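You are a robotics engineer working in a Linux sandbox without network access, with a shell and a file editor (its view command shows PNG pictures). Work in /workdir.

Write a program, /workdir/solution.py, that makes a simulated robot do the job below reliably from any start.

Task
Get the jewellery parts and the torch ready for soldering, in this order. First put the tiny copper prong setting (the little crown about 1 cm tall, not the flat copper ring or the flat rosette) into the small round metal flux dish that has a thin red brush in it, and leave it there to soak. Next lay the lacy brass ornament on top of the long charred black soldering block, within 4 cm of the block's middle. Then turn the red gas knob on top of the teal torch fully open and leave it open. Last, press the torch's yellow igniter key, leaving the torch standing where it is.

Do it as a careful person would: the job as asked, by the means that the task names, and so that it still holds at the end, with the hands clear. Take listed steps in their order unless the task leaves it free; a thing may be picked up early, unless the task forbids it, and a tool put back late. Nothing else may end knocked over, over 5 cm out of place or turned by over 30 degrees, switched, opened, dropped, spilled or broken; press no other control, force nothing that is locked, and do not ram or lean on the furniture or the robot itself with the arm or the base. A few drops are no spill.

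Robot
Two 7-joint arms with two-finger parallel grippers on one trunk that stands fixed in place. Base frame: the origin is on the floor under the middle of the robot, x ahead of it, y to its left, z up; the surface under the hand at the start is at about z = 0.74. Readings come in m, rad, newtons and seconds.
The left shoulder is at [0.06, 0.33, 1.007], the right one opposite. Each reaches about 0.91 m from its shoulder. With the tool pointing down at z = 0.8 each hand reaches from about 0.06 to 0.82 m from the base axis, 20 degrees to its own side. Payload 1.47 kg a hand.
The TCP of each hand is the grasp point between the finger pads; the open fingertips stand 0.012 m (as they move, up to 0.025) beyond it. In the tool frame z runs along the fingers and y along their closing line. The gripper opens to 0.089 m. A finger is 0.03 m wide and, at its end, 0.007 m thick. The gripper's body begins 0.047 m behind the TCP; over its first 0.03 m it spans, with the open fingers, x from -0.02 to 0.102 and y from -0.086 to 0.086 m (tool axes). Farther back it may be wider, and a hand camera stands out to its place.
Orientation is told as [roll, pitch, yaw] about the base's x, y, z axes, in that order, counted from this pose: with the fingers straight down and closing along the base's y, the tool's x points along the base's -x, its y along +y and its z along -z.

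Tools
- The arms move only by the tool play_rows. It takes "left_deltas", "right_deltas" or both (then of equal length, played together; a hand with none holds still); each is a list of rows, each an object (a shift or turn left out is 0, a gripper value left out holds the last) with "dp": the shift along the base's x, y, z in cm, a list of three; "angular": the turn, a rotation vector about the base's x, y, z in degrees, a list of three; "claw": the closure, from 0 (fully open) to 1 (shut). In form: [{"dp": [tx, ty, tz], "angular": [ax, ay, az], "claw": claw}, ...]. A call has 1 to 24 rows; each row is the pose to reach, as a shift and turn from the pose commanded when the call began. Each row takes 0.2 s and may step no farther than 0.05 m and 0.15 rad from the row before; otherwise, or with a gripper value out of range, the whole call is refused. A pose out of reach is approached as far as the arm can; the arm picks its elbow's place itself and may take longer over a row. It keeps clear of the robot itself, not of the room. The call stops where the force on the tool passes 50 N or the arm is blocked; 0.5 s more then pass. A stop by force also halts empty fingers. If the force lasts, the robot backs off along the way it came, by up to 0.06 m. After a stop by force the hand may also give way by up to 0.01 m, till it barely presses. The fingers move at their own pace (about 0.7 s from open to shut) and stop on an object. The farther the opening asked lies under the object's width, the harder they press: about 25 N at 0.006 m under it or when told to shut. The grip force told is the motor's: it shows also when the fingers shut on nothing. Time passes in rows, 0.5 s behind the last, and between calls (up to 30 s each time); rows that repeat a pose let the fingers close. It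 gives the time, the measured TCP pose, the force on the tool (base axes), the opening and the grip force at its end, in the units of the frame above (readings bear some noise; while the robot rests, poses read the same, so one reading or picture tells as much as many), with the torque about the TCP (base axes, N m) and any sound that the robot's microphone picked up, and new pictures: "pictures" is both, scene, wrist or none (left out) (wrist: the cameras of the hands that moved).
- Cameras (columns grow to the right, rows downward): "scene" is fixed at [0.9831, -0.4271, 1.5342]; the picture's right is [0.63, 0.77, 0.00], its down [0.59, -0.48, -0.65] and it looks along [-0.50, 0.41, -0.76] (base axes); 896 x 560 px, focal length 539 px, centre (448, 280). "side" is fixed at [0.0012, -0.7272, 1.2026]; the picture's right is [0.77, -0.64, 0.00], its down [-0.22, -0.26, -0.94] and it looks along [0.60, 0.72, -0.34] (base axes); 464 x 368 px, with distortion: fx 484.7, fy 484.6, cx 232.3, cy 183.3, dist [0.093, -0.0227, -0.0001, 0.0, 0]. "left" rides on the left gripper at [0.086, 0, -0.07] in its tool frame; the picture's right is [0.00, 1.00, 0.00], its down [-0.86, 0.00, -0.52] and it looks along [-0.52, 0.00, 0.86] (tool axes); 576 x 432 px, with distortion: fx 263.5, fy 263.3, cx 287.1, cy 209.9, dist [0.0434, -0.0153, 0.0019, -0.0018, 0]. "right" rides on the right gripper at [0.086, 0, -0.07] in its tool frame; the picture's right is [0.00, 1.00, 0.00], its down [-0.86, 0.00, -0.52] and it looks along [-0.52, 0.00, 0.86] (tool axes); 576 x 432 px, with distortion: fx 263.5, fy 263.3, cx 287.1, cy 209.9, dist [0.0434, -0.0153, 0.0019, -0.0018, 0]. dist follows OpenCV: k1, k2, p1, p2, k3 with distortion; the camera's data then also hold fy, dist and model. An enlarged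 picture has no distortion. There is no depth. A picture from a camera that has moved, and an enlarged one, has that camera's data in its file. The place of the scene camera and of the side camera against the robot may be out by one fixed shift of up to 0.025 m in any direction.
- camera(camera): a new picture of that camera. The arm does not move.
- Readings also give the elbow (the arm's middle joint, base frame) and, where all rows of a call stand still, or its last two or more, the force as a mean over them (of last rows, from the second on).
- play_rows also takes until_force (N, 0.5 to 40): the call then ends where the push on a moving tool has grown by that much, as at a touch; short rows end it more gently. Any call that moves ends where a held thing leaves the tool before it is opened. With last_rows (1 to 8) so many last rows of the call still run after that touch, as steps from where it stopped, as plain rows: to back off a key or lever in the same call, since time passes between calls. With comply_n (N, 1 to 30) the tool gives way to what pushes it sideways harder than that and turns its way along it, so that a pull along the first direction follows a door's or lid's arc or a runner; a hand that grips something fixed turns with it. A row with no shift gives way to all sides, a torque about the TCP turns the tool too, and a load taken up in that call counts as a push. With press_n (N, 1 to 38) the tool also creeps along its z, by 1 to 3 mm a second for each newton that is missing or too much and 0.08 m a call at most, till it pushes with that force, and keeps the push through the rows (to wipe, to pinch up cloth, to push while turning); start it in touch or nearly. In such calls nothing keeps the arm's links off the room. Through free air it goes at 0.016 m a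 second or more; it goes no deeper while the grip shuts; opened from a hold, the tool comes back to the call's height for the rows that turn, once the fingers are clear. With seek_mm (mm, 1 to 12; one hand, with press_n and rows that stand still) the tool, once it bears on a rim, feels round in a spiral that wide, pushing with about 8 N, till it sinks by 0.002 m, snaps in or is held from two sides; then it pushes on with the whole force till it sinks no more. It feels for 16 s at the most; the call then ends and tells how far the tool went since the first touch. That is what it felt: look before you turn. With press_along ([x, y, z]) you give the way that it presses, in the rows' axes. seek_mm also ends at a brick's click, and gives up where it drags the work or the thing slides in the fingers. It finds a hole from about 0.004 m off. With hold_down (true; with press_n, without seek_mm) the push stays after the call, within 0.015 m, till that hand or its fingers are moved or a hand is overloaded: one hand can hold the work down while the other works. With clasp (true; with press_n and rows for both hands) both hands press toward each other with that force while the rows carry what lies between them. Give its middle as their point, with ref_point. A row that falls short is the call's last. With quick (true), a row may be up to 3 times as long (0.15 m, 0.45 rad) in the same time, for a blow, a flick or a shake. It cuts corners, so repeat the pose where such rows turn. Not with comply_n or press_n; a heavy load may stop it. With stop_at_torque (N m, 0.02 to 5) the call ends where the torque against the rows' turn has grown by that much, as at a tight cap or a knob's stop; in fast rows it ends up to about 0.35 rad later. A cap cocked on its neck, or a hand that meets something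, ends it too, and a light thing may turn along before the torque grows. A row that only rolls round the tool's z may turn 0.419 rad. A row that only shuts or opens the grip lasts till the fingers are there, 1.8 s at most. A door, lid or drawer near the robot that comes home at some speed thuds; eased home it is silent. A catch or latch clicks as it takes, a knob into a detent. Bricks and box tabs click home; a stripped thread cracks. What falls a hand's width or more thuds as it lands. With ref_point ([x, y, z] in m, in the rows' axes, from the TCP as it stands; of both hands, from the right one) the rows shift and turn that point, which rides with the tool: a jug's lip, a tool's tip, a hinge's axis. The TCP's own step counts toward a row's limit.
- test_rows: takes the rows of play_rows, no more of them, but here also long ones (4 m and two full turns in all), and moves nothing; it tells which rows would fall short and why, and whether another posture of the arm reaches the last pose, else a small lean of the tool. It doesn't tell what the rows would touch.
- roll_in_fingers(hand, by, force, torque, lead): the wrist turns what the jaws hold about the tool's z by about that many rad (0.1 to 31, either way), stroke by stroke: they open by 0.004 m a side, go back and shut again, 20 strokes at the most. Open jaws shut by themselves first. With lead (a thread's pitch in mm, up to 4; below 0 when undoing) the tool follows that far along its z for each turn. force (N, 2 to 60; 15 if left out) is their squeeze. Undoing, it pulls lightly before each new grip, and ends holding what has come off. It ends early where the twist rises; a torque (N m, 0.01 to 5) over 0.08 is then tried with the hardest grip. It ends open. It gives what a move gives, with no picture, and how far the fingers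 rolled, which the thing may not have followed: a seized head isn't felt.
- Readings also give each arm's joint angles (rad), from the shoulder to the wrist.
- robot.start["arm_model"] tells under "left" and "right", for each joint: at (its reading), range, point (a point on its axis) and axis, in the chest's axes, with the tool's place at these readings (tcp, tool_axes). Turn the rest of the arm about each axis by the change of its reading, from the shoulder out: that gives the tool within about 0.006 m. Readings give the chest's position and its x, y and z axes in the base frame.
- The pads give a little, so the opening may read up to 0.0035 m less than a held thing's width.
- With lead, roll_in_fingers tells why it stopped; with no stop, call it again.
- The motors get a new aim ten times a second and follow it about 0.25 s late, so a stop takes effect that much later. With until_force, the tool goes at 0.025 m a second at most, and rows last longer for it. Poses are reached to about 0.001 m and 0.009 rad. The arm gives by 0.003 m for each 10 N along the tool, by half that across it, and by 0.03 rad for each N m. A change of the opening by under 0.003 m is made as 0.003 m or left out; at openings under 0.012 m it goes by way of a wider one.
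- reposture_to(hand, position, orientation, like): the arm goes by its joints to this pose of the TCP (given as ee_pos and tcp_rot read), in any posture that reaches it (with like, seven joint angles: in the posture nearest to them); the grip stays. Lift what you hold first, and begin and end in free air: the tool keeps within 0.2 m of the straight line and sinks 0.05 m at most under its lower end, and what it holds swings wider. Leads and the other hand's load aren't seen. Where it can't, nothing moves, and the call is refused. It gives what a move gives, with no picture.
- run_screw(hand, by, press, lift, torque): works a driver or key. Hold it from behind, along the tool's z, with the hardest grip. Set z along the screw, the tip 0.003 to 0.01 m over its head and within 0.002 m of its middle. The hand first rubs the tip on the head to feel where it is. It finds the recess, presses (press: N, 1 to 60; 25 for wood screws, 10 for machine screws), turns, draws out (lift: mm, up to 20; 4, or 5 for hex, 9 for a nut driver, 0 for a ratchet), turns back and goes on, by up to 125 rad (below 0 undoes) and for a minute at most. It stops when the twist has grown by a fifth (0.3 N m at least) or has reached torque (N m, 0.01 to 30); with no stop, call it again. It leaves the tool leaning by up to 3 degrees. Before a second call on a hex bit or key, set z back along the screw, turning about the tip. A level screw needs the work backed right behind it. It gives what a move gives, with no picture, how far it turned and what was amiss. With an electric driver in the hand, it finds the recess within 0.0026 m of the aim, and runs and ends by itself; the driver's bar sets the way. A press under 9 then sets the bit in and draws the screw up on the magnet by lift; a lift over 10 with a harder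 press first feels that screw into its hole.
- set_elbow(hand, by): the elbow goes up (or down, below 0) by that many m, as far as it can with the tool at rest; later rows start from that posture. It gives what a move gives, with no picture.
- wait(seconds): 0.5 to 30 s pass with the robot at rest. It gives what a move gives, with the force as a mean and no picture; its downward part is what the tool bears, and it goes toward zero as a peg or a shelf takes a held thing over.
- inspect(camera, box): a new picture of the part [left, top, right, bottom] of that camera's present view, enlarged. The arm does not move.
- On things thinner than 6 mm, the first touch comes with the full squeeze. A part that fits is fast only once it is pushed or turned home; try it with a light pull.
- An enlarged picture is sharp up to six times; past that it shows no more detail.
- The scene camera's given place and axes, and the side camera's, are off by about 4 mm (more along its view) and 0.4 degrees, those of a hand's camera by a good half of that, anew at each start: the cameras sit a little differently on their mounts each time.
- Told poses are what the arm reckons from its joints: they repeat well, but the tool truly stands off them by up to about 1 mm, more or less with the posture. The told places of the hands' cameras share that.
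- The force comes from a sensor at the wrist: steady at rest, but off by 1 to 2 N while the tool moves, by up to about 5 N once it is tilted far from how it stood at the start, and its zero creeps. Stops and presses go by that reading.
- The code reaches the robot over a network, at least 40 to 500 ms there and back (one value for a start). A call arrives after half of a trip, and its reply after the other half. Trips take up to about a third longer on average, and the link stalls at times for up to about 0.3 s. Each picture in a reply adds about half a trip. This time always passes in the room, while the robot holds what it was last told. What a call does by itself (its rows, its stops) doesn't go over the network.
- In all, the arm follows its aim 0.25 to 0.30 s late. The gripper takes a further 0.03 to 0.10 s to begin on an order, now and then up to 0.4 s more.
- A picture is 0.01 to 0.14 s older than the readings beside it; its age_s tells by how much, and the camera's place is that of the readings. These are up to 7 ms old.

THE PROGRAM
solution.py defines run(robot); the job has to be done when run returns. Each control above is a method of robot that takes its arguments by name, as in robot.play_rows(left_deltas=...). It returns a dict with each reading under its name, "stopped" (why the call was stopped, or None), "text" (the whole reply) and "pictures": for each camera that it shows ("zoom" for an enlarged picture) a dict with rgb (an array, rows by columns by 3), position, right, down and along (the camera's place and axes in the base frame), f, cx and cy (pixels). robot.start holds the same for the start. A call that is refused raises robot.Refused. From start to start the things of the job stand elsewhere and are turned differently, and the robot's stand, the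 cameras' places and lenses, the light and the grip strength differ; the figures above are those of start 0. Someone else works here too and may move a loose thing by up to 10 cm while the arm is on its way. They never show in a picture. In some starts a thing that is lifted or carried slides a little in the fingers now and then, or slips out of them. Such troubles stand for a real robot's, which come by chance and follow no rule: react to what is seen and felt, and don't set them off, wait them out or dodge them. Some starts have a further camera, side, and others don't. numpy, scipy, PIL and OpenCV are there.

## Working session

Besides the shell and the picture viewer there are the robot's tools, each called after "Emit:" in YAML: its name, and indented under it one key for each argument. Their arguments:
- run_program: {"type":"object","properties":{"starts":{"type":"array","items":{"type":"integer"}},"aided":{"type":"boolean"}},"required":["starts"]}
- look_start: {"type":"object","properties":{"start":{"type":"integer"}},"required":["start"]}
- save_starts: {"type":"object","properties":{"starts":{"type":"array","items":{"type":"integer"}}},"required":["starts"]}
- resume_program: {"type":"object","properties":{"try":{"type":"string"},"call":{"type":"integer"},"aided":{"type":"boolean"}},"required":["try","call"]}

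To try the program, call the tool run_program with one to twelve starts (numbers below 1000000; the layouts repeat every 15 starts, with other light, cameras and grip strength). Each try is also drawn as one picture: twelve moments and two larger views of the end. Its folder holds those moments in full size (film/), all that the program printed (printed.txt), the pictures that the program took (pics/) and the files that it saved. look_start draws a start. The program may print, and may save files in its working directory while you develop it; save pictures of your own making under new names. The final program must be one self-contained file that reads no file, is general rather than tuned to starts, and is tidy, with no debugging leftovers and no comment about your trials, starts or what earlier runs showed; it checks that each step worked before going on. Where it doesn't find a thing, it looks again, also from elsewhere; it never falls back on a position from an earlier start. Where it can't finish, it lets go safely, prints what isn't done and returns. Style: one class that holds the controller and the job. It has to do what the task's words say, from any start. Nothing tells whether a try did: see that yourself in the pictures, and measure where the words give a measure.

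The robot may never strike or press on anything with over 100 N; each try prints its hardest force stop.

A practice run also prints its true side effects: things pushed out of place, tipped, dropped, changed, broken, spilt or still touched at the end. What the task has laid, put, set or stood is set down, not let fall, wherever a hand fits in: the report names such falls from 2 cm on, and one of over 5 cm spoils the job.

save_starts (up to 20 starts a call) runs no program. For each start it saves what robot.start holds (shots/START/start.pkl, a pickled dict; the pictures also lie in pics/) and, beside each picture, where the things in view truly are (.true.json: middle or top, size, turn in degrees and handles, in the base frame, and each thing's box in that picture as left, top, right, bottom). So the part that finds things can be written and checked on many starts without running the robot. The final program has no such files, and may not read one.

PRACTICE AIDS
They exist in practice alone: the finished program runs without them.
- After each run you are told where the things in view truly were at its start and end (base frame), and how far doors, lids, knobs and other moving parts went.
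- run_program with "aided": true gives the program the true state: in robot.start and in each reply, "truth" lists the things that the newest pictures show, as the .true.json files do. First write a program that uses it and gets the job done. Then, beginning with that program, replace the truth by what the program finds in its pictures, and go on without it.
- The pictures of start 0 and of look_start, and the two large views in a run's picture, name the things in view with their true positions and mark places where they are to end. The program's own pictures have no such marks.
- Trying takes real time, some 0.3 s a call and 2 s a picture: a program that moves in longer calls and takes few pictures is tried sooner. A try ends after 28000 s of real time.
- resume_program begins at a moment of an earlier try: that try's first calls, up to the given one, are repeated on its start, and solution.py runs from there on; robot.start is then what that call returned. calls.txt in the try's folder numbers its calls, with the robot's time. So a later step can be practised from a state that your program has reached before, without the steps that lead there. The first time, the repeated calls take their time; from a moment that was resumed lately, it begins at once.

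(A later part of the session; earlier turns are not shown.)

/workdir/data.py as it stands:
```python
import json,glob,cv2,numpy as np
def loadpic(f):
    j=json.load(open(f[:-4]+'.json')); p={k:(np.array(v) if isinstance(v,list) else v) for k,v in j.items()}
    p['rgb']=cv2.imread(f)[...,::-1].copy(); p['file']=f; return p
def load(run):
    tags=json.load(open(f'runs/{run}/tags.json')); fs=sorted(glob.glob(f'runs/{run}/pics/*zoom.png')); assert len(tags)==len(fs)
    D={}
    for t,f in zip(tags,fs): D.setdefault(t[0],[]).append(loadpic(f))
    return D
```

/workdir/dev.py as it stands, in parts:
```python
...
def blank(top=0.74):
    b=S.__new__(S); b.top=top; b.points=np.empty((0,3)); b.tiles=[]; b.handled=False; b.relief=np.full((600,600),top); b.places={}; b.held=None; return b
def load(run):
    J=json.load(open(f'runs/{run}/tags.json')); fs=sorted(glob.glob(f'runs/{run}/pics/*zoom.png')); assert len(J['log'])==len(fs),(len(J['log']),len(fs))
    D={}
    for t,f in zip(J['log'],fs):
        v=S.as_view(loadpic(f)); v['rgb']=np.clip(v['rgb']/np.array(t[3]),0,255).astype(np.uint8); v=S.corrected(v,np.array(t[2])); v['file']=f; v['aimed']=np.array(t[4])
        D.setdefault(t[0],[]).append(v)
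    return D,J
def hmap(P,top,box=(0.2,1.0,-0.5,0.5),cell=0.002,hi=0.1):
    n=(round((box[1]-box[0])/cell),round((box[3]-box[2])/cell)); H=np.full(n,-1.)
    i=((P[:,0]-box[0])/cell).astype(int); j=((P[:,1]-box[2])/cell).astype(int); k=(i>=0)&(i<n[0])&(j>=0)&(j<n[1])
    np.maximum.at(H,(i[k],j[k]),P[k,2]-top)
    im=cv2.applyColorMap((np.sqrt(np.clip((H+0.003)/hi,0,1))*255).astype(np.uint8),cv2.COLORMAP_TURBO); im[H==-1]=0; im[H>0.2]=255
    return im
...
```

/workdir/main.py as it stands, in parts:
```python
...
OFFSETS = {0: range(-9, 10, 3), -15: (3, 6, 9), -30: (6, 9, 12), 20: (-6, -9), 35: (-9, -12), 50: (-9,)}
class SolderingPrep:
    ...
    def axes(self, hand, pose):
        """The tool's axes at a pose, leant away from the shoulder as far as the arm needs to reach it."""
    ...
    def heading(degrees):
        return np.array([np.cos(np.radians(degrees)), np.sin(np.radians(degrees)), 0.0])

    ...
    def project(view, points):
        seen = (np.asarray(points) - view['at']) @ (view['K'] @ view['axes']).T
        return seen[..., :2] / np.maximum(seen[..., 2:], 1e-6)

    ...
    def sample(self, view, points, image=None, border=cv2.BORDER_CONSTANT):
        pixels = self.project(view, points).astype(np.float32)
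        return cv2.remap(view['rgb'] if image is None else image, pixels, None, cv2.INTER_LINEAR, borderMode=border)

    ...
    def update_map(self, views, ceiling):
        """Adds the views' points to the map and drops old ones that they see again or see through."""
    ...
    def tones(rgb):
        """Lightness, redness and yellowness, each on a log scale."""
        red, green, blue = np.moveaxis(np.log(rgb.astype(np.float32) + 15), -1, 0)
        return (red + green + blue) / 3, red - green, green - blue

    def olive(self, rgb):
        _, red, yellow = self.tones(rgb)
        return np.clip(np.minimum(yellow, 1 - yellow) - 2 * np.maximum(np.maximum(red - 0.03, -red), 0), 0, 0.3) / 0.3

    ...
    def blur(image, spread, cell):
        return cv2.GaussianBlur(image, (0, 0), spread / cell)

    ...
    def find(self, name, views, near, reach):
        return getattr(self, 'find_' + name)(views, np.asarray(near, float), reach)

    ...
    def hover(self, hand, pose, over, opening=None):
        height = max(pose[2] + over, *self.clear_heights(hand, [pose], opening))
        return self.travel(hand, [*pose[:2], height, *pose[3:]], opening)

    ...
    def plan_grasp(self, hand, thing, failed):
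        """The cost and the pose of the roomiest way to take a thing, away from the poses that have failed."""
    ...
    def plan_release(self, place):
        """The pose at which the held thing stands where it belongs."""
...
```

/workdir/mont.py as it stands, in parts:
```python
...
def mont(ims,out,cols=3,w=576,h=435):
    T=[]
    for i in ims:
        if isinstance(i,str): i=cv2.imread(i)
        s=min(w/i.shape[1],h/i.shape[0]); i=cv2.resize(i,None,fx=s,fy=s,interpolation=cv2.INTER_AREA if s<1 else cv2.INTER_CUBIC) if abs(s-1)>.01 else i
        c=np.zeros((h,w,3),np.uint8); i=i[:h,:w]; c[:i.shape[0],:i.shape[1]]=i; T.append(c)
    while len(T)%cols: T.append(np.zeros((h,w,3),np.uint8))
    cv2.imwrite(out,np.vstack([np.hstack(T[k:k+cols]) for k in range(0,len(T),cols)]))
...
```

```bash
cd /workdir; cat src/e_search.py src/f_job.py src/z_tail.py
```

```text
    # ---------------------------------------------------------------- searching

    def find(self, name, views, near, reach):
        return getattr(self, 'find_' + name)(views, np.asarray(near, float), reach)

    def hand_for(self, *places):
        """The hand that holds something, else the one that reaches the places best."""
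        if self.held:
            return self.held['hand']
        return min(SIDE, key=lambda hand: max(self.stretch(hand, at) for at in places))

    def survey(self):
        """Maps the bench, tall things first, and notes where each thing of the job seems to be."""
        for hand in SIDE:
            self.move(hand, self.shifted(hand, UP * max(0.0, self.top + 0.4 - self.aim[hand][2])), opening=FULL_OPEN)
        at = np.array([0.68, -0.08, self.top + 0.1])
        overview, tiles = (self.scan('right', at, 0.6, 0.7, lean=36, sweep=0.42), at), []
        for hand in ('left', 'right'):
            self.calibrate(hand, [0.46, SIDE[hand] * 0.14, self.top])
            for ahead, lean in TILES:
                at = np.array([ahead, SIDE[hand] * 0.18, self.top])
                tiles.append((self.scan(hand, at, 0.47, 0.29, lean=lean), at + [0.06, 0, 0]))
        counts, edges = np.histogram(self.points[:, 2], np.arange(self.top - 0.03, self.top + 0.03, 0.0005))
        self.top = edges[ndimage.gaussian_filter1d(counts.astype(float), 3).argmax()] + 0.00025
        for name in CLOSE_LOOK:
            finds = [find for views, at in tiles + [overview] * (name == 'torch') for find in self.find(name, views, at, 0.3)]
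            if finds:
                self.places[name] = max(finds, key=lambda find: find['score'])['at']

    def guesses(self, name):
        """Places worth a close look: the last known one, then finds round it, then finds all over the bench."""
        known, looks = self.places.get(name), []
        if known is not None:
            yield known, 0
            middle = known + CLOSE_LOOK[name][0] * UP
            looks = [(middle, 0.38, 0.25, twist, FREE_RAY) for twist in (0, 100)]
        for twist, aside in ((0, 0.18), (80, 0.12), (160, 0.26)):
            tiles = [(np.array([ahead, side * aside, self.top]), 0.47, 0.29, twist, FREE_RAY if twist else lean)
                     for ahead, lean in TILES for side in SIDE.values()]
            looks += sorted(tiles, key=lambda tile: 0 if known is None else np.linalg.norm(tile[0] - known))
        for at, distance, half, twist, lean in looks:
            views = self.scan(self.hand_for(at), at, distance, half, twist, lean)
            for find in self.find(name, views, at, half + 0.02)[:2]:
                yield find['at'], min(twist, 80)

    def locate(self, name, hand=None):
        """Measures a thing from close by, with the hand named if that one reaches it."""
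        height, distance, half = CLOSE_LOOK[name]
        for guess, twist in self.guesses(name):
            seer = hand if hand and self.stretch(hand, guess) < REACH else self.hand_for(guess)
            lean = FREE_RAY if twist else np.interp(self.stretch(seer, guess), [0.6, 0.7], [FREE_RAY, 20])
            finds = self.find(name, self.scan(seer, guess + height * UP, distance, half, twist, lean), guess, 0.04)
            if finds:
                self.places[name] = finds[0]['at']
                return dict(finds[0], name=name, hand=seer)
        raise RuntimeError(f'the {name} was not found')

    def in_place(self, hand, thing):
        """Takes a quick look at whether a thing is still where it was measured, unless the view is too flat."""
        at = thing['at'] + CLOSE_LOOK[thing['name']][0] * UP
        ray = at - self.aim[hand][:3] - self.tool[hand] @ self.mount[hand]['at']
        slope = np.hypot(*ray[:2]) / abs(ray[2])
        if slope > 1:
            return True
        finds = self.find(thing['name'], [self.snap(hand, at, 0.07)], thing['at'], 0.015)
        return bool(finds) and np.linalg.norm(finds[0]['at'] - thing['at']) < 0.004 + 0.007 * slope

    # ---------------------------------------------------------------- handling

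    def yaws(self, hand, at, yaw, step):
        """The yaws, whole steps from this one, that the wrist takes with ease."""
        least = self.least_twist(hand, at)
        return SIDE[hand] * (least + np.arange((SIDE[hand] * yaw - least) % step, 200, step))

    def crowding(self, hand, pose, narrowest, widest, obstacles):
        """How badly the hand, its fingers moving between two openings, would crowd the obstacles at a pose."""
        x, y, z = ((obstacles - pose[:3]) @ self.axes(hand, pose)).T
        lack = np.zeros(len(obstacles))
        for back, front, near, far, end, room in self.hand_boxes(narrowest, widest):
            gap = np.max([back - x, x - front, near - np.abs(y), np.abs(y) - far, z - end], axis=0)
            lack = np.maximum(lack, 1 - gap / room)
        return 16 * (lack ** 3).sum()

    def obstacles(self, at, lowest, spared=0.0):
        """The map round a point as columns down to a height, without what stands within a radius of it."""
        peaks = self.peaks(0.002, lowest)
        apart = np.linalg.norm(peaks[:, :2] - at[:2], axis=1)
        harmless = np.interp(apart, [0.07, 0.08, 0.15, 0.25, 0.26], [0, 0.012, 0.012, 0.08, 9])
        peaks = peaks[(apart >= spared) & (peaks[:, 2] > lowest + harmless)]
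        columns = np.vstack([peaks[k % 4::4] - 0.012 * k * UP for k in range(1, 28)])
        return np.vstack([peaks, columns[columns[:, 2] > lowest]])

    def pose_at(self, hand, tips, yaw, opening, pitch=0):
        """The pose that has the middle of the fingertips at a point, raised so that no corner is lower than that."""
        tool = self.axes(hand, np.array([*tips + 0.02 * UP, yaw, pitch]))
        lift = np.abs(tool[2, :2]) @ [0.015, opening / 2]
        return np.array([*tips - self.tip(opening) * tool[:, 2] + lift * UP, yaw, pitch])

    def hover(self, hand, pose, over, opening=None):
        height = max(pose[2] + over, *self.clear_heights(hand, [pose], opening))
        return self.travel(hand, [*pose[:2], height, *pose[3:]], opening)

    def approach(self, hand, pose, opening, thing):
        """Comes to just over a pose; tells whether the thing has stayed in its place meanwhile."""
        return (self.hover(hand, pose, 0.075, opening) and self.in_place(hand, thing)
                and self.move(hand, pose + [0, 0, 0.035, 0, 0], step=0.005, until_force=4)
                and self.in_place(hand, thing))

    def lower(self, hand, pose, beyond):
        """Comes down by feel to a pose and at most this far past it; returns how far over the pose it ended."""
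        for _ in range(2):
            if self.aim[hand][2] > pose[2] + 0.016:
                self.move(hand, pose + [0, 0, 0.014, 0, 0], step=0.005, until_force=4)
            self.move(hand, pose - [0, 0, beyond, 0, 0], step=0.002, until_force=3)
            if self.aim[hand][2] < pose[2] + 0.005 or (self.held and not self.holding()):
                break
        return self.aim[hand][2] - pose[2]

    def rise(self, hand, by=0.04):
        self.move(hand, self.shifted(hand, by * UP), step=0.015)

    def holding(self):
        """Tells whether the thing is still in the fingers; a lost one will be looked for under the hand."""
        if self.held and self.width(self.held['hand']) < GRIPS[self.held['name']]['hold'] + 0.003:
            self.places[self.held['name']] = np.array([*self.aim[self.held['hand']][:2], self.top])
            self.held = None
        return bool(self.held)

    def plan_grasp(self, hand, thing, failed):
        """The cost and the pose of the roomiest way to take a thing, away from the poses that have failed."""
        at, grip = thing['at'], GRIPS[thing['name']]
        around = self.points[np.linalg.norm(self.points[:, :2] - at[:2], axis=1) < 0.06, 2]
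        ground = max(at[2], np.percentile(around, 30) if len(around) else self.top)
        obstacles, options = self.obstacles(at, ground + 0.006, grip['radius']), []
        if thing['name'] == 'ornament':
            leaves = [at + radius * self.heading(thing['yaw'] + turn) + 0.01 * UP
                      for radius in (0.028, 0.031, 0.034) for turn in range(-32, 33, 4)]
            obstacles = np.vstack([obstacles, leaves])
        for pitch, offsets in OFFSETS.items():
            for yaw, offset in itertools.product(self.yaws(hand, at, thing['yaw'], grip['step']), offsets):
                tips = at + offset / 1000 * self.heading(yaw) + grip['tips'] * UP
                pose = self.pose_at(hand, tips, yaw, grip['width'], pitch)
                tried = sum((np.abs(pose - bad) < [0.02, 0.02, 1, 20, 10]).all() for bad in failed)
                cost = (self.crowding(hand, pose, grip['width'], grip['open'], obstacles) + 2 * offset ** 2
                        + 3000 * abs(self.axes(hand, pose)[2, 1]) + 0.1 * abs(SIDE[hand] * yaw - 60)
                        + 25 * abs(pitch) + 2000 * tried)
                options.append((cost, pose))
            if min(option[0] for option in options) < 600:
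                break
        return min(options, key=lambda option: option[0])

    def pick(self, thing, pose):
        """Takes a thing at this pose and lifts it; tells whether it is in the fingers."""
        hand, grip = thing['hand'], GRIPS[thing['name']]
        # The setting is so low that the fingertips feel for the bench beside it.
        beyond, slack = (0.012, 0.009) if thing['name'] == 'setting' else (0.0, 0.005)
        if self.approach(hand, pose, grip['open'], thing) and self.lower(hand, pose, beyond) < slack:
            if self.now['stopped']:
                self.rise(hand, 0.0025)
            self.handled = True
            if -0.005 < self.grip(hand, grip['hold']) - grip['width'] < 0.007:
                self.held = {'name': thing['name'], 'hand': hand, 'from': self.aim[hand].copy(),
                             'offset': (thing['at'] - self.aim[hand][:3]) @ self.tool[hand],
                             'level': thing['at'][2], 'turn': thing['yaw'] - pose[3]}
                self.rise(hand, 0.025)
                return self.holding()
            self.grip(hand, grip['open'])
        self.rise(hand, 0.05)
        return False

    def spots_in_dish(self, hand, dish):
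        """Places and yaws for the held setting, costed by how high the wall or the brush would keep the hand."""
        # A setting taken from the bench tells its height better than the look at the dish does.
        sink = self.held['level'] - dish['at'][2]
        sink *= abs(sink) < 0.009
        floor = dish['at'] + (DISH_FLOOR + sink) * UP
        wall = [floor + radius * self.heading(yaw) + 1.3 * (radius - 0.022) * UP
                for radius in np.arange(0.023, 0.033, 0.001) for yaw in range(0, 360, 5)]
        inside = np.vstack([wall, dish['brush'] + (0.0015 + sink) * UP])
        for at, yaw in itertools.product(self.grid(floor, 0.009, 0.0015).reshape(-1, 3), self.yaws(hand, floor, 0, 10)):
            x, y, z = ((inside - at) @ self.upright(yaw)).T
            under_fingers = (np.abs(x + self.held['offset'][0]) < 0.0165) & (np.abs(np.abs(y) - 0.01) < 0.006)
            under_setting = np.maximum(np.abs(x), np.abs(y)) < 0.008
            yield at, yaw, -100000 * min(z[under_fingers].min(initial=0) + 0.0025, 2 * z[under_setting].min(initial=0))

    def spots_on_block(self, hand, block):
        """Places and yaws for the held ornament, cheapest where its leaves lie along the block."""
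        for yaw in self.yaws(hand, block['at'], block['yaw'] - self.held['turn'], 15):
            leaves = self.heading(yaw + self.held['turn'])
            yield block['at'] - 0.006 * leaves, yaw, 1000 * abs(leaves @ self.heading(block['yaw'] + 90))

    def plan_release(self, place):
        """The pose at which the held thing stands where it belongs."""
        hand, grip, options = self.held['hand'], GRIPS[self.held['name']], []
        if place['name'] == 'dish':
            spots, obstacles = self.spots_in_dish(hand, place), self.obstacles(place['at'], place['at'][2] + 0.02, 0.04)
        else:
            spots, obstacles = self.spots_on_block(hand, place), self.obstacles(place['at'], place['at'][2] + 0.012)
        for at, yaw, cost in sorted(spots, key=lambda spot: spot[2]):
            if options and cost > min(option[0] for option in options):
                break
            pose = np.array([*at + 0.025 * UP, yaw, self.held['from'][4]])
            pose[:3] = at - self.axes(hand, pose) @ self.held['offset']
            cost += self.crowding(hand, pose, grip['width'], grip['width'] + 0.006, obstacles)
            options.append((cost + 0.1 * abs(yaw - self.aim[hand][3]), pose))
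        return min(options, key=lambda option: option[0])[1]

    def release(self):
        hand, self.held = self.held['hand'], None
        self.rise(hand, 0.0015)
        self.grip(hand, self.width(hand) + 0.006)
        self.rise(hand, 0.05)

    def put(self, place):
        """Sets the held thing down by feel; tells whether it went where it belongs."""
        name, hand = self.held['name'], self.held['hand']
        for _ in range(4):
            pose = self.plan_release(place)
            arrived = self.hover(hand, pose, 0.04)
            if not self.holding():
                return False
            if arrived and (place['name'] == 'block' or self.in_place(hand, place)):
                over = self.lower(hand, pose, 0.008)
                if not self.holding():
                    return False
                if self.now['stopped'] and over < 0.01:
                    self.places[name] = self.aim[hand][:3] + self.tool[hand] @ self.held['offset']
                    self.release()
                    return True
                self.rise(hand, 0.06)
            place = self.locate(place['name'], hand)
            if not self.holding():
                return False
        raise RuntimeError(f'the {name} could not be set down on the {place["name"]}')

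    def transfer(self, name, goal, within, heights):
        """Takes a thing to its goal until a fresh look shows it near the goal's middle and at the right height."""
        failed, set_down = [], False
        hand = self.hand_for(*[self.places.get(key, np.array([0.5, 0, 0])) for key in (name, goal)])
        for _ in range(10):
            thing = self.locate(name, hand)
            place = self.locate(goal, thing['hand'])
            *aside, over = thing['at'] - place['at']
            if set_down and np.hypot(*aside) < within and heights[0] < over < heights[1]:
                return
            plans = {}
            for side in SIDE:
                stretch = max(self.stretch(side, thing['at']), self.stretch(side, place['at']))
                cost, pose = self.plan_grasp(side, thing, failed)
                plans[side] = (cost + 300 * (side != thing['hand']) + 1e6 * max(0.0, stretch - 0.78), pose)
            hand = min(plans, key=lambda side: plans[side][0])
            # The two arms reckon a little differently, so each one works from its own measurements.
            if hand == thing['hand']:
                picked = self.pick(thing, plans[hand][1])
                failed += [plans[hand][1]] * (not picked)
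                set_down = picked and self.put(place)
        raise RuntimeError(f'the {name} did not get to the {goal}')

    # ---------------------------------------------------------------- the job

    def soak_setting(self):
        self.transfer('setting', 'dish', 0.026, (0.005, 0.03))

    def lay_ornament(self):
        self.transfer('ornament', 'block', 0.026, (-0.009, 0.009))

    def open_gas(self):
        """Turns the knob until its ridge shows it at the stop; tells whether it had to be turned."""
        for attempt in range(6):
            torch = self.locate('torch')
            if torch['open'] > KNOB_TRAVEL - 1.5:
                self.torch = torch
                return attempt > 0
            hand, turn = torch['hand'], KNOB_TRAVEL + 5 - max(0.0, torch['open'])
            tips = torch['at'] + (KNOB_HEIGHT - 0.0045) * UP
            obstacles = self.obstacles(tips, tips[2] + 0.02, 0.03)
            options = []
            for yaw in self.yaws(hand, tips, 0, 15) - turn * (hand == 'right'):
                pose = self.pose_at(hand, tips, yaw, 0.022)
                crowding = sum(self.crowding(hand, pose + [0, 0, 0, part, 0], 0.022, 0.04, obstacles)
                               for part in np.linspace(0, turn, 9))
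                options.append((crowding + abs(yaw), pose))
            pose = min(options, key=lambda option: option[0])[1]
            if self.approach(hand, pose, 0.04, torch):
                if self.lower(hand, pose, 0.0) < 0.004 and abs(self.grip(hand, 0.016) - 0.022) < 0.003:
                    self.move(hand, self.aim[hand] + [0, 0, 0, turn, 0])
                self.grip(hand, 0.04)
                self.rise(hand, 0.05)
        raise RuntimeError('the gas knob did not open fully')

    def pinch_key(self, torch):
        """Presses the key with one finger while the other backs the torch's head; tells whether it clicked."""
        hand, inward = torch['hand'], -self.heading(torch['yaw'])
        middle = torch['at'] + (KNOB_HEIGHT - 0.019) * UP - 0.004 * inward
        obstacles, options = self.obstacles(middle, middle[2] - 0.04, 0.075), []
        for yaw in SIDE[hand] * np.arange((SIDE[hand] * (torch['yaw'] + 90) - 40) % 180 + 40, 300, 180):
            tool = self.upright(yaw, 50)
            pose = np.array([*middle - 0.025 * tool[:, 0] + 0.002 * tool[:, 2], yaw, 50])
            stretch = np.linalg.norm(pose[:3] - 0.25 * tool[:, 2] - SHOULDER * [1, SIDE[hand], 1])
            options.append((self.crowding(hand, pose, 0.048, 0.072, obstacles) + 1000 * stretch, pose))
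        pose = min(options, key=lambda option: option[0])[1]
        before = pose - [*0.07 * self.upright(*pose[3:])[:, 2], 0, 0]
        above = np.array([*before[:2], before[2] + 0.04, pose[3], 0])
        above[2] = max(above[2], *self.clear_heights(hand, np.linspace(above, before, 5), 0.072))
        clicked = False
        if self.travel(hand, above, 0.072) and self.move(hand, above + [0, 0, 0, 0, 50], before):
            if self.in_place(hand, torch) and self.move(hand, pose, step=0.005, until_force=4):
                self.grip(hand, 0.056)
                self.play(hand, [self.shifted(hand, 0.0025 * inward)] * 5, 0.042)
                clicked = 'click' in self.now['text'] or 0.044 < self.width(hand) < 0.049
                self.play(hand, [pose] * 4, 0.072)
            self.move(hand, before, step=0.015)
        self.move(hand, [*above[:4], self.aim[hand][4]], above)
        return clicked

    def light_torch(self):
        """Presses the key until it has clicked with the knob still at its stop."""
        for _ in range(4):
            clicked = self.pinch_key(self.torch)
            turned = self.open_gas()
            if clicked and not turned:
                return
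        raise RuntimeError('the igniter key did not click')

    def clear_hands(self):
        """Sets back whatever is still held, and takes both hands away from the bench."""
        if self.holding():
            hand = self.held['hand']
            self.hover(hand, self.held['from'], 0.04)
            self.lower(hand, self.held['from'], 0.04)
            if self.holding():
                self.release()
        for hand in sorted(SIDE, key=lambda hand: self.aim[hand][2]):
            self.park(hand)

    def work(self):
        steps = [('look over the bench', self.survey),
                 ('put the prong setting into the flux dish', self.soak_setting),
                 ('lay the ornament on the soldering block', self.lay_ornament),
                 ('open the gas knob', self.open_gas),
                 ('press the igniter key', self.light_torch)]
        for done, (_, step) in enumerate(steps):
            try:
                step()
            except (RuntimeError, self.robot.Refused) as trouble:
                print(f'Stopped because {trouble}. Not done:', '; '.join(name for name, _ in steps[done:]))
                break
        self.clear_hands()


def run(robot):
    SolderingPrep(robot).work()
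```

```bash
cd /workdir; cat src/dev_log.py dev.py
```

```text
import json,time
class Dev(SolderingPrep):
    tag='survey'; log=[]; n=0
    def say(self,*a): print('%5.0f'%self.now['time'],'c%d'%self.n,*a)
    def snap(self,hand,at,half):
        self.n+=1
        self.log.append([self.tag,hand,self.fix[hand].tolist(),self.white[hand].tolist(),list(map(float,at))]); return super().snap(hand,at,half)
    def scan(self,hand,at,*a,**k):
        self.tag='%s%d'%(self.tag.rstrip('0123456789'),len(self.log)); return super().scan(hand,at,*a,**k)
    def calibrate(self,hand,at):
        self.tag='cal'+hand; super().calibrate(hand,at); self.tag='survey'
    def locate(self,name,hand=None):
        self.tag=name; n=len(self.log); f=super().locate(name,hand)
        self.say('L',name,f['hand'][0],'%.2f'%f['score'],f['at'].round(4),'%.0f'%f.get('yaw',0),*['%s=%.0f'%(k,f[k]) for k in('tilt','open') if f.get(k)],*(['pics %d-%d'%(n,len(self.log))] if len(self.log)-n>4 else [])); return f
    def in_place(self,hand,thing):
        self.tag='hover%s%d'%(thing['name'],len(self.log)); ok=super().in_place(hand,thing)
        if not ok: self.say('NOT THERE',thing['name'],self.tag)
        return ok
    def plan_grasp(self,hand,thing,failed):
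        c,p=super().plan_grasp(hand,thing,failed)
        if thing['name']=='setting' or hand=='right': self.say('plan',hand[0],round(c),p[3:].round())
        return c,p
    def move(self,hand,*poses,**k):
        if self.held and len(poses)>3: self.say('carry z',(100*(np.array(poses)[::3,2]-self.top)).round().astype(int))
        return super().move(hand,*poses,**k)
    def lower(self,hand,pose,beyond):
        o=super().lower(hand,pose,beyond); self.say('lower',pose.round(3),'over %.4f'%o,'touch' if self.now['stopped'] else '','F',self.now[hand+'_contact_force'][2]); return o
    def grip(self,hand,opening):
        w=super().grip(hand,opening)
        if abs(w-opening)>0.002: self.say('grip %.3f -> %.4f'%(opening,w))
        return w
    def play(self,hand,poses,*a,**k):
        self.n+=1; ok=super().play(hand,poses,*a,**k)
        heard=[x for x in self.now['text'].split('\n') if x.startswith('heard')]
        if heard: self.say(heard,'w',self.width(hand))
        if not ok and not ('until_force' in k and self.now['stopped']): self.say('SHORT',hand,np.round(poses[-1],3),self.aim[hand].round(3),self.now['stopped'],np.round(self.now[hand+'_joint angles'],2))
        return ok
def run(robot):
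    np.set_printoptions(suppress=True)
    b=Dev(robot)
    try: b.work()
    finally: json.dump(dict(log=b.log,top=b.top),open('tags.json','w'))
import json,glob,cv2,numpy as np,importlib,sys,os,pickle,time
from data import loadpic
from mont import mont
def build():
    src=''.join(open(f).read() for f in sorted(glob.glob('src/[a-f]_*.py'))+['src/z_tail.py']); open('main.py','w').write(src); return src
build()
import main
S=main.SolderingPrep
def blank(top=0.74):
    b=S.__new__(S); b.top=top; b.points=np.empty((0,3)); b.tiles=[]; b.handled=False; b.relief=np.full((600,600),top); b.places={}; b.held=None; return b
def load(run):
    J=json.load(open(f'runs/{run}/tags.json')); fs=sorted(glob.glob(f'runs/{run}/pics/*zoom.png')); assert len(J['log'])==len(fs),(len(J['log']),len(fs))
    D={}
    for t,f in zip(J['log'],fs):
        v=S.as_view(loadpic(f)); v['rgb']=np.clip(v['rgb']/np.array(t[3]),0,255).astype(np.uint8); v=S.corrected(v,np.array(t[2])); v['file']=f; v['aimed']=np.array(t[4])
        D.setdefault(t[0],[]).append(v)
    return D,J
def hmap(P,top,box=(0.2,1.0,-0.5,0.5),cell=0.002,hi=0.1):
    n=(round((box[1]-box[0])/cell),round((box[3]-box[2])/cell)); H=np.full(n,-1.)
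    i=((P[:,0]-box[0])/cell).astype(int); j=((P[:,1]-box[2])/cell).astype(int); k=(i>=0)&(i<n[0])&(j>=0)&(j<n[1])
    np.maximum.at(H,(i[k],j[k]),P[k,2]-top)
    im=cv2.applyColorMap((np.sqrt(np.clip((H+0.003)/hi,0,1))*255).astype(np.uint8),cv2.COLORMAP_TURBO); im[H==-1]=0; im[H>0.2]=255
    return im
RUNS=['009_start16']+['010_start%d'%s for s in(19,21,22,23,25,29)]
from tab import truth as _t
def tru(run,name):
    s=int(run.split('start')[1])%15; return _t(s).get(name) or _t(s+15)[name]
def surveyed(run):
    D,J=load(run); b=blank()
    for t in D:
        if t.startswith('survey'):
            b.update_map(D[t],min(.74+(0.42 if t=='survey0' else 0.2),D[t][0]['at'][2]-.1))
            if t!='survey0': b.tiles.append(D[t])
    b.top=J['top']; return b,D
```

```bash
cd /workdir; cat mont.py; cat runs/014_start32/printed.txt | head -40; ls runs/014_start32 runs/014_start32/film; python3 -c "
from dev import *
D,J=load('014_start32')
print({k:len(v) for k,v in D.items()})
"
```

```text
import sys,cv2,numpy as np
def mont(ims,out,cols=3,w=576,h=435):
    T=[]
    for i in ims:
        if isinstance(i,str): i=cv2.imread(i)
        s=min(w/i.shape[1],h/i.shape[0]); i=cv2.resize(i,None,fx=s,fy=s,interpolation=cv2.INTER_AREA if s<1 else cv2.INTER_CUBIC) if abs(s-1)>.01 else i
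        c=np.zeros((h,w,3),np.uint8); i=i[:h,:w]; c[:i.shape[0],:i.shape[1]]=i; T.append(c)
    while len(T)%cols: T.append(np.zeros((h,w,3),np.uint8))
    cv2.imwrite(out,np.vstack([np.hstack(T[k:k+cols]) for k in range(0,len(T),cols)]))
if __name__=='__main__':
    mont(sys.argv[3:],sys.argv[1],int(sys.argv[2]))
  110 c68 L setting r 0.72 [ 0.5726 -0.049   0.7377] 36
  118 c76 L dish r 0.98 [0.3875 0.065  0.7357] 0
  118 c76 plan l 2 [36.  0.]
  118 c76 plan r 1 [-54.   0.]
  132 c82 lower [  0.573  -0.049   0.765 -54.      0.   ] over 0.0026 touch F 1.3
  134 c84 grip 0.003 -> 0.0111
  135 c85 carry z [12 13 13 12 12 10 10]
  145 c89 lower [   0.384    0.065    0.785 -120.       0.   ] over 0.0002 touch F 0.6
  158 c100 L setting r 0.70 [0.3801 0.0646 0.7537] 58
  164 c108 L dish r 0.99 [0.384  0.0645 0.7357] 0
  175 c116 L ornament r 0.97 [ 0.754  -0.251   0.7357] -100
  186 c124 L block r 0.84 [0.4893 0.2173 0.7719] 100
  186 c124 plan r 1169 [-55. -30.]
  198 c129 lower [  0.751  -0.247   0.77  -55.462 -30.   ] over -0.0001  F 0.2
  200 c130 grip 0.032 -> 0.0492
  202 c131 carry z [10 10 10 10 10 10 14 17 14 11 11]
  207 c132 SHORT right [  0.516   0.04    0.913 -41.196 -30.   ] [  0.516   0.04    0.912 -41.196 -30.   ] stopped in row 24 (right hand): the held thing left the tool; the commanded pose is now the measured one [ 1.11  0.46 -0.3   1.68 -0.46  1.06 -1.35]
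Stopped because the ornament was not found. Not done: lay the ornament on the soldering block; open the gas knob; press the igniter key
runs/014_start32:
calls.txt
film
film.png
pics
printed.txt
solution.py
tags.json

runs/014_start32/film:
00_0s.png
01_18s.png
02_37s.png
03_56s.png
04_105s.png
05_129s.png
06_170s.png
07_207s.png
08_249s.png
09_295s.png
10_349s.png
11_392s.png
{'survey0': 4, 'calleft': 3, 'survey7': 4, 'survey11': 4, 'calright': 3, 'survey18': 4, 'survey22': 4, 'setting26': 4, 'dish30': 4, 'hoversetting34': 1, 'hoversetting35': 1, 'hoverdish36': 1, 'setting37': 4, 'dish41': 4, 'ornament45': 4, 'block49': 4, 'hoverornament53': 1, 'ornament54': 4, 'ornament58': 4, 'ornament62': 4, 'ornament66': 4, 'ornament70': 4, 'ornament74': 4, 'ornament78': 4, 'ornament82': 4, 'ornament86': 4, 'ornament90': 4, 'ornament94': 4, 'ornament98': 4, 'ornament102': 4, 'ornament106': 4, 'ornament110': 4}
```

```bash
cd /workdir; python3 -c "
from dev import *
D,J=load('014_start32')
ims=[]
for t,k in (('ornament45',0),('ornament54',0),('ornament58',0),('ornament62',0),('ornament54',2),('ornament54',1)):
    ims.append(D[t][k]['rgb'][...,::-1].copy())
mont(ims,'v/a.png',3)
"
```

```text
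(no output)
```

View /workdir/v/a.png

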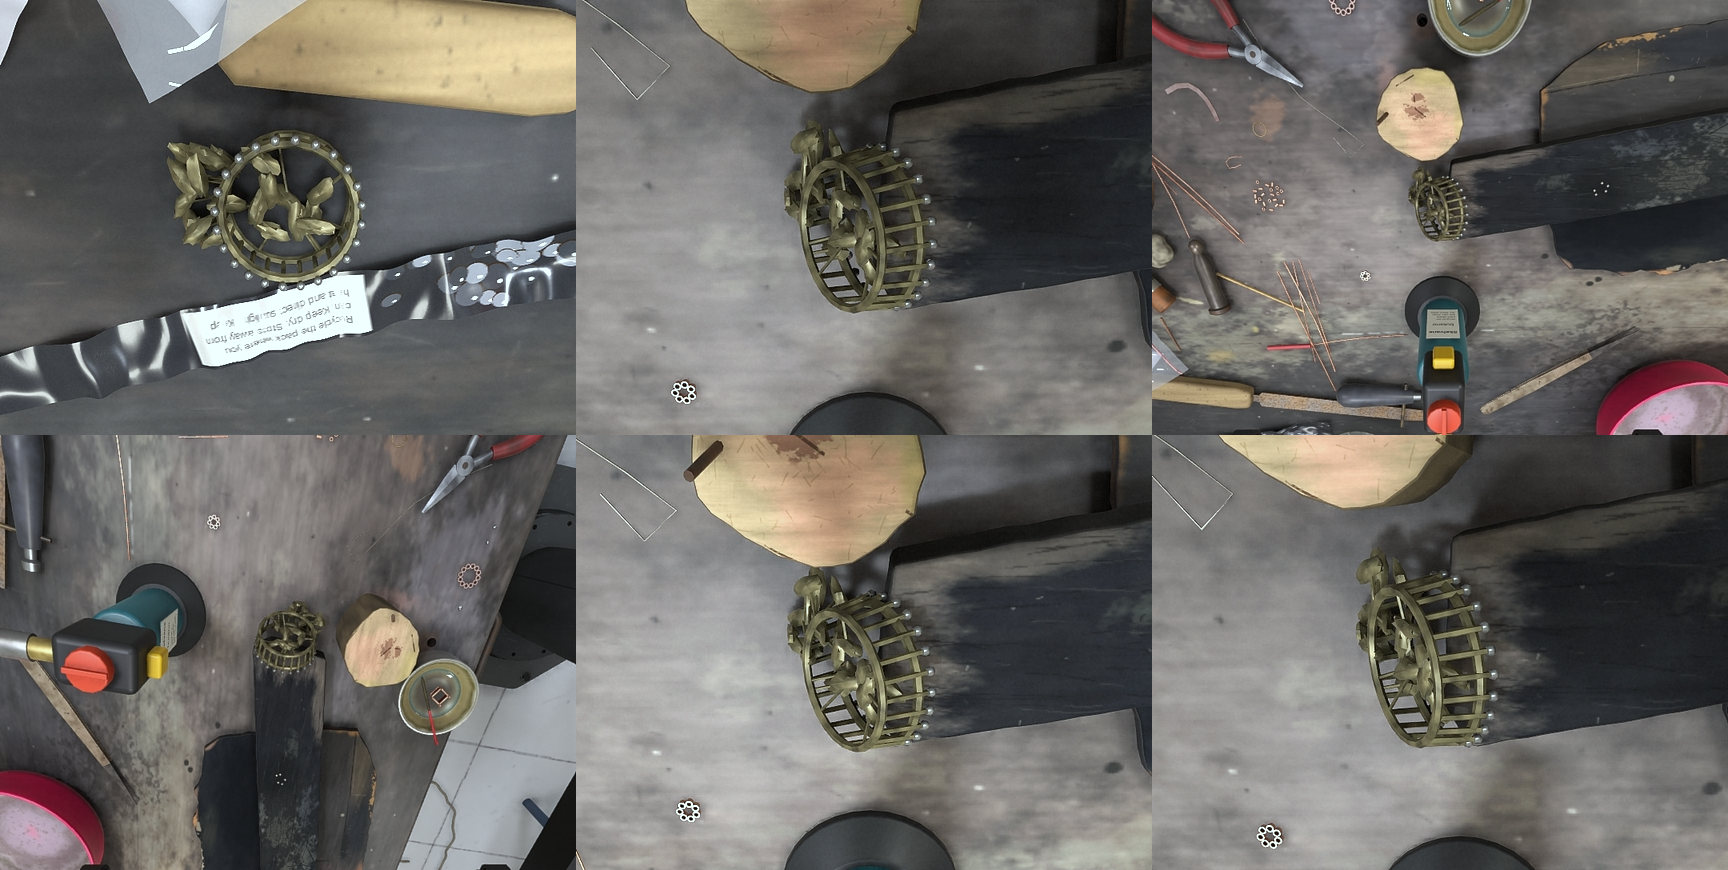

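```bash
cd /workdir; cp -r src src_v3; ls runs | tr '\n' ' '; grep -h "carry\|plan r\|L ornament\|L block" runs/014_start34/printed.txt runs/014_start41/printed.txt runs/013_start35/printed.txt | cut -c1-110; cat t8.py | head -30; nproc
```

```text
002_start0 003_start7 004_start7 005_start7 006_start1 006_start17 006_start7 007_start5 008_start0 008_start13 008_start4 009_start16 010_start19 010_start21 010_start22 010_start23 010_start25 010_start29 011_start0 012_start31 012_start32 012_start33 012_start34 012_start36 012_start38 013_start35 013_start37 013_start39 013_start40 013_start41 013_start42 013_start43 013_start44 014_start32 014_start34 014_start41 014_start43 014_start44   123 c78 plan r 771 [-122.   20.]
  139 c87 carry z [12 11]
  180 c120 L ornament r 0.94 [ 0.7555 -0.253   0.7382] -101
  191 c128 L block r 0.84 [0.4893 0.2156 0.7755] 99
  191 c128 plan r 1411 [-49. -30.]
  207 c135 carry z [10 10 10 10 10 10 15 17 14 11 11]
  230 c150 L ornament r 0.97 [0.4881 0.2201 0.7722] -79
  237 c158 L block r 0.80 [0.4881 0.215  0.7764] -81
  115 c76 plan r 376 [-132.    0.]
  184 c118 plan r 479 [2. 0.]
  198 c127 carry z [ 7  7  7  7  7 12 12]
  231 c158 L ornament r 0.89 [ 0.756  -0.253   0.7362] -102
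  268 c186 L block r 0.75 [0.4933 0.2165 0.7689] -80 pics 67-79
  268 c186 plan r 1312 [-49. -30.]
  284 c193 carry z [10 11 11 11 11 12 16 18 14 12 11]
  307 c208 L ornament r 0.98 [0.4917 0.2251 0.7682] -69
  315 c216 L block r 0.63 [0.4939 0.2141 0.7687] -80
  226 c121 L block r 0.79 [0.4414 0.2152 0.769 ] -81
  240 c129 L ornament r 0.97 [ 0.706  -0.2535  0.7347] -102
  297 c155 L block l 0.84 [0.4402 0.2187 0.7733] -81
  305 c163 L ornament l 0.99 [0.4405 0.2223 0.7687] -83
from dev import *
D,J=load('014_start32'); T=[t for t in D if t.startswith('ornament')]; print(T)
ims=[D[T[1]][0]['rgb'][...,::-1],D[T[2]][0]['rgb'][...,::-1],D[T[3]][0]['rgb'][...,::-1]]
b,D=surveyed('014_start41'); T=[t for t in D if t.startswith('block')]
for t in (T[0],T[-1]):
    b.update_map(D[t],0.94); ims.append(hmap(b.points,b.top,(.3,.7,0,.44),.002)); print(b.top,b.find('block',D[t],D[t][0]['aimed'],0.04),D[t][0]['aimed'])
ims.append(D[T[0]][0]['rgb'][...,::-1])
mont(ims,'v/a.png',3,576,432)
2
```

```bash
cd /workdir; cat >> dev.py <<'EOF'
def state(run,upto):
    """map as it stood after the scan tagged upto"""
    D,J=load(run); b=blank(); b.top=J['top']
    for t in D:
        if len(D[t])==4:
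            b.update_map(D[t],min(b.top+(0.42 if t=='survey0' else 0.2),D[t][0]['at'][2]-.1))
            if not t.startswith('survey'): b.places={'x':0}
        if t==upto: break
    return b,D
def cached(run,name,k=0):
    f=f'/tmp/cache_{run}_{name}{k}.pkl'
    if not os.path.exists(f):
        D,J=load(run); T=[t for t in D if t.startswith(name)]; b,D=state(run,T[k]); pickle.dump((b.__dict__,D[T[k]]),open(f,'wb'))
    d,V=pickle.load(open(f,'rb')); b=blank(); b.__dict__.update(d); return b,V
EOF
cat > t10.py <<'EOF'
from dev import *
np.set_printoptions(suppress=True,linewidth=150)
for run in sys.argv[1:]:
    b,V=cached(run,'ornament')
    th=dict(b.find('ornament',V,V[0]['aimed']-[0,0,.01],0.04)[0],name='ornament',hand='right')
    blk=b.find('block',V,np.array([.46,.2,b.top]),0.15)
    print(run,th['at'].round(3),round(th['yaw']))
    O=dict(main.OFFSETS)
    for p in O:
        main.OFFSETS.clear(); main.OFFSETS[p]=O[p]
        c,pose=b.plan_grasp('right',th,[]); print('  ',p,round(c),pose.round(3),'tilt',np.degrees(np.arccos(-b.axes('right',pose)[2,2])).round(1),'roll',np.degrees(b.axes('right',pose)[2,1]).round(1))
        if p==-30: break
    main.OFFSETS.clear(); main.OFFSETS.update(O)
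EOF
python3 t10.py 014_start32 014_start34 013_start35 013_start37 013_start39
```

```text
014_start32 [ 0.754 -0.251  0.736] -100
   0 1200 [   0.761   -0.245    0.766 -137.962    0.   ] tilt 0.0 roll 0.0
   -15 1713 [  0.754  -0.251   0.769 -55.462 -15.   ] tilt 15.0 roll -0.0
   -30 1169 [  0.751  -0.247   0.77  -55.462 -30.   ] tilt 30.0 roll 0.0
014_start34 [ 0.756 -0.253  0.738] -101
   0 2609 [   0.763   -0.248    0.768 -146.04     0.   ] tilt 0.0 roll 0.0
   -15 2342 [  0.754  -0.251   0.771 -56.04  -15.   ] tilt 15.0 roll -0.0
   -30 1410 [  0.752  -0.249   0.772 -48.54  -30.   ] tilt 30.0 roll 0.0
013_start35 [ 0.706 -0.254  0.735] -102
   0 2100 [   0.714   -0.249    0.765 -146.946    0.   ] tilt 0.0 roll 0.0
   -15 2143 [  0.708  -0.256   0.768 -56.946 -15.   ] tilt 15.0 roll 0.0
   -30 1377 [  0.704  -0.252   0.769 -49.446 -30.   ] tilt 30.0 roll 0.0
013_start37 [ 0.702 -0.252  0.738] -101
   0 1866 [   0.71    -0.246    0.768 -146.023    0.   ] tilt 0.0 roll 0.0
   -15 2757 [   0.705   -0.25     0.771 -153.523  -15.   ] tilt 15.0 roll 0.0
   -30 2443 [  0.699  -0.247   0.772 -48.523 -30.   ] tilt 30.0 roll 0.0
013_start39 [ 0.754 -0.252  0.738] -102
   0 1430 [   0.759   -0.245    0.768 -131.654    0.   ] tilt 0.0 roll 0.0
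   -15 1467 [  0.752  -0.249   0.771 -49.154 -15.   ] tilt 15.0 roll 0.0
   -30 1112 [  0.752  -0.25    0.772 -49.154 -30.   ] tilt 30.0 roll 0.0
```

```bash
cd /workdir; cat > t10.py <<'EOF'
from dev import *
np.set_printoptions(suppress=True,linewidth=170)
for run in sys.argv[1:]:
    b,V=cached(run,'ornament')
    th=dict(b.find('ornament',V,V[0]['aimed']-[0,0,.01],0.04)[0],name='ornament',hand='right')
    blk=dict(b.find('block',V,np.array([.46,.2,b.top]),0.15) and b.find('block',V,np.array([.46,.2,b.top]),0.15)[0] or dict(at=np.array([th['at'][0]-.266,th['at'][1]+.47,b.top+.034]),yaw=-81),name='block')
    print(run,th['at'].round(3),round(th['yaw']),blk['at'].round(3))
    O=dict(main.OFFSETS)
    for p in (0,-30):
        main.OFFSETS.clear(); main.OFFSETS[p]=O[p]
        c,pose=b.plan_grasp('right',th,[])
        b.now={'right_grip_width':0.049}; b.aim={'right':pose+[0,0,.025,0,0]}
        b.held={'name':'ornament','hand':'right','from':pose,'offset':(th['at']-pose[:3])@b.axes('right',pose),'level':th['at'][2],'turn':th['yaw']-pose[3]}
        rel=b.plan_release(blk)
        def mv(hand,*poses,**k):
            P=np.array(poses); print('   ',p,'yaw',pose[3].round(),rel[3].round(),'lift',(100*(P[::2,2]-pose[2])).round().astype(int),'mid',P[len(P)//2].round(2),'%.1fs'%(time.time()-t))
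        b.move=mv; t=time.time(); b.hover('right',rel,0.04); b.held=None
    main.OFFSETS.clear(); main.OFFSETS.update(O)
b.points=b.points; cv2.imwrite('v/a.png',cv2.resize(hmap(b.points,b.top,(.25,.95,-.4,.4),.002),None,fx=2,fy=2,interpolation=0))
EOF
python3 t10.py 014_start32 014_start34 013_start35 013_start37 013_start39
```

```text
014_start32 [ 0.754 -0.251  0.736] -100 [0.494 0.219 0.771]
    0 yaw -138.0 -118.0 lift [ 5  9  9  9  9  9  9  9  9  9 10 16 13 11  7  6  6  7] mid [   0.54   -0.07    0.86 -125.48    0.  ] 0.2s
    -30 yaw -55.0 -35.0 lift [ 7  7  7  7  7  7  7  7  9 11 14 12 10  8  8  8  7] mid [  0.53  -0.05   0.86 -44.19 -30.  ] 0.2s
014_start34 [ 0.756 -0.253  0.738] -101 [0.494 0.218 0.773]
    0 yaw -146.0 -125.0 lift [ 5  5  5  5  5  5  5  5 10 10 10 16 16 12  7  7  7  7] mid [   0.54   -0.07    0.87 -133.11    0.  ] 0.2s
    -30 yaw -49.0 -28.0 lift [ 7  7  7  7  7  7  7  7  9 12 14 12 11  9  8  8  8] mid [  0.53  -0.05   0.86 -36.87 -30.  ] 0.2s
013_start35 [ 0.706 -0.254  0.735] -102 [0.447 0.216 0.769]
    0 yaw -147.0 -126.0 lift [ 5  5  5  5  5  5  5  5 10 10 10 16 16 13  7  7  7  7] mid [   0.49   -0.07    0.86 -133.78    0.  ] 0.2s
    -30 yaw -49.0 -28.0 lift [ 7  7  7  7  7  7  7  7  9 11 14 14 12  9  8  8  8] mid [  0.49  -0.06   0.86 -37.56 -30.  ] 0.2s
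013_start37 [ 0.702 -0.252  0.738] -101 [0.443 0.22  0.774]
    0 yaw -146.0 -125.0 lift [ 5  5  5  5  5  5  5  5  9  9  9 16 16 12  6  6  6  8] mid [   0.49   -0.07    0.86 -132.94    0.  ] 0.2s
    -30 yaw -49.0 -27.0 lift [ 7  7  7  7  7  7  7  7  9 14 14 12 11  8  8  8  8] mid [  0.48  -0.05   0.86 -36.72 -30.  ] 0.2s
013_start39 [ 0.754 -0.252  0.738] -102 [0.494 0.219 0.775]
    0 yaw -132.0 -110.0 lift [ 9  9  9  9  9  9  9  9 10 10 12 16 13 12 11  8  8  8] mid [   0.54   -0.07    0.87 -118.55    0.  ] 0.2s
    -30 yaw -49.0 -28.0 lift [ 6  6  6  6  6  6  7  7  9 11 14 13 11 10 10  9  8] mid [  0.54  -0.05   0.86 -37.33 -30.  ] 0.2s
```

View /workdir/v/a.png

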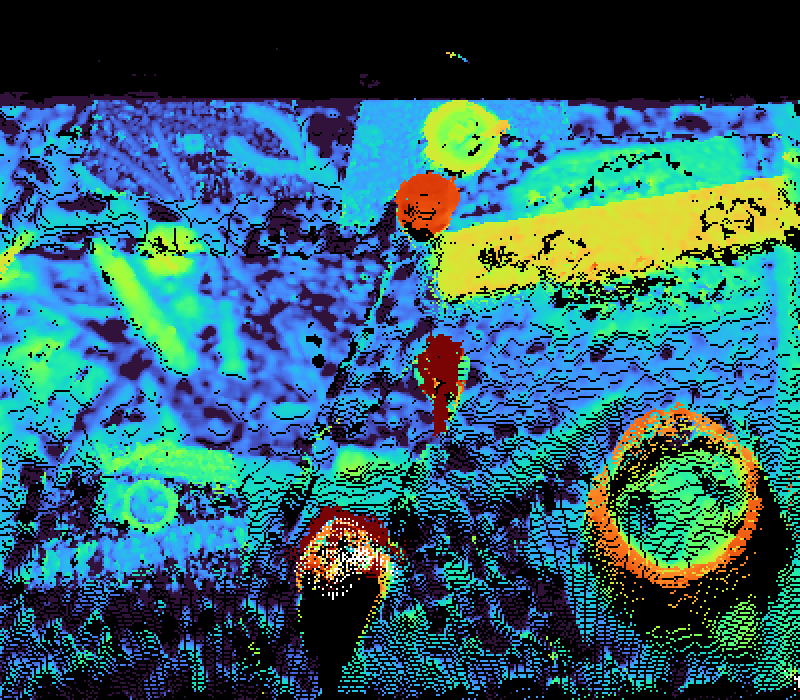

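```bash
cd /workdir; cat > t11.py <<'EOF'
from dev import *
from scipy.optimize import differential_evolution
from scipy.spatial.transform import Rotation
np.set_printoptions(suppress=True,linewidth=170)
b=blank()
def evid(v,at):
    px=np.linalg.norm(at-v['at'])/v['K'][0,0]
    ol=b.olive(v['rgb']); li=b.tones(v['rgb'])[0]
    o=b.blur(ol,0.0005,px)
    thin=b.blur(li+ol/2,0.0006,px)-b.blur(li+ol/2,0.0025,px)
    return b.blur(o*(0.5+0.5*np.tanh(thin/0.08)),0.0004,px)
def model(rb=0.020,rt=0.0222,h=0.0075):
    W=np.array([b.heading(y) for y in range(0,360,10)])
    return np.vstack([rb*W-h*main.UP,rt*W+h*main.UP])
def fit(V,at,M,seed=0,span=0.02):
    E=[evid(v,at) for v in V]
    def cost(X):
        X=X.reshape(5,-1); R=Rotation.from_euler('yz',X[3:].T,degrees=True).as_matrix()
        P=M@R.transpose(0,2,1)+X[:3].T[:,None]
        return -np.mean([b.sample(v,P,e).mean(axis=1) for v,e in zip(V,E)],axis=0)
    r=differential_evolution(cost,[(at[0]-span,at[0]+span),(at[1]-span,at[1]+span),(.74,.81),(0,180),(0,360)],popsize=60,maxiter=150,tol=0.003,vectorized=True,updating='deferred',polish=False,seed=seed)
    return r.x,-r.fun,E,r.nit
if __name__=='__main__':
    D,J=load('014_start32'); ims=[]
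    for t,at in(('ornament45',[.754,-.251,.745]),('ornament54',[.515,.04,.765]),('ornament58',[.515,.04,.765]),('ornament62',[.515,.04,.765])):
        at=np.array(at)
        for seed in range(3):
            t0=time.time(); x,s,E,n=fit(D[t],at,model(),seed); print(t,x.round(4),round(s,3),n,round(time.time()-t0,1))
        v=D[t][0]; im=v['rgb'][...,::-1].copy(); P=Rotation.from_euler('yz',x[3:],degrees=True).apply(model())+x[:3]
        c=b.project(v,x[:3]).astype(int); r=int(0.05/np.linalg.norm(at-v['at'])*v['K'][0,0]); z=200/r
        crop=lambda i:cv2.resize(cv2.getRectSubPix(i,(2*r,2*r),tuple(map(float,c))),(400,400),interpolation=cv2.INTER_CUBIC)
        im=crop(im)
        for k,p in enumerate(b.project(v,P)): cv2.circle(im,tuple(((p-c)*z+200).round().astype(int)),1,(0,0,255) if k<36 else (255,255,0),-1)
        ims+=[im,crop(cv2.cvtColor((E[0]*255).astype(np.uint8),cv2.COLOR_GRAY2BGR))]
    mont(ims[::2]+ims[1::2],'v/a.png',4,400,400)
EOF
python3 t11.py; python3 -c "import scipy;print(scipy.__version__)"; grep -o '"[^"]*ornament[^}]*}' shots/0/*scene.true.json shots/0/pics/*scene.true.json 2>/dev/null | head -3
```

```text
ornament45 [  0.7574  -0.2644   0.74    89.2509 321.2291] 0.515 88 0.4
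ornament45 [  0.7543  -0.2658   0.75   112.6544 149.8846] 0.513 66 0.3
ornament45 [  0.7529  -0.2508   0.7519 163.9652 356.7077] 0.554 62 0.3
ornament54 [  0.5178   0.0385   0.7733  56.7706 273.703 ] 0.564 59 0.3
ornament54 [  0.5177   0.0385   0.7736  56.6741 273.775 ] 0.564 56 0.3
ornament54 [  0.5167   0.0416   0.7689  72.7495 285.4662] 0.526 48 0.2
ornament58 [  0.5201   0.0386   0.7716  57.4867 274.4783] 0.462 55 0.3
ornament58 [  0.5202   0.0386   0.7714  57.5071 274.2439] 0.462 48 0.2
ornament58 [  0.5202   0.0386   0.7712  57.6137 274.553 ] 0.462 52 0.2
ornament62 [  0.5196   0.038    0.7692 128.74    92.944 ] 0.52 67 0.3
ornament62 [  0.5196   0.0381   0.7691 128.4341  92.9906] 0.521 58 0.3
ornament62 [  0.5198   0.0397   0.7681  58.8875 271.0556] 0.502 57 0.3
1.16.1
shots/0/pics/000_scene.true.json:"brass filigree ornament", "centre": [0.753, -0.26, 0.749], "size": [0.064, 0.049, 0.018], "yaw": -98.0, "tilt": 0, "foot_top_z": [0.74, 0.758], "box": [412, 457, 460, 500]}
```

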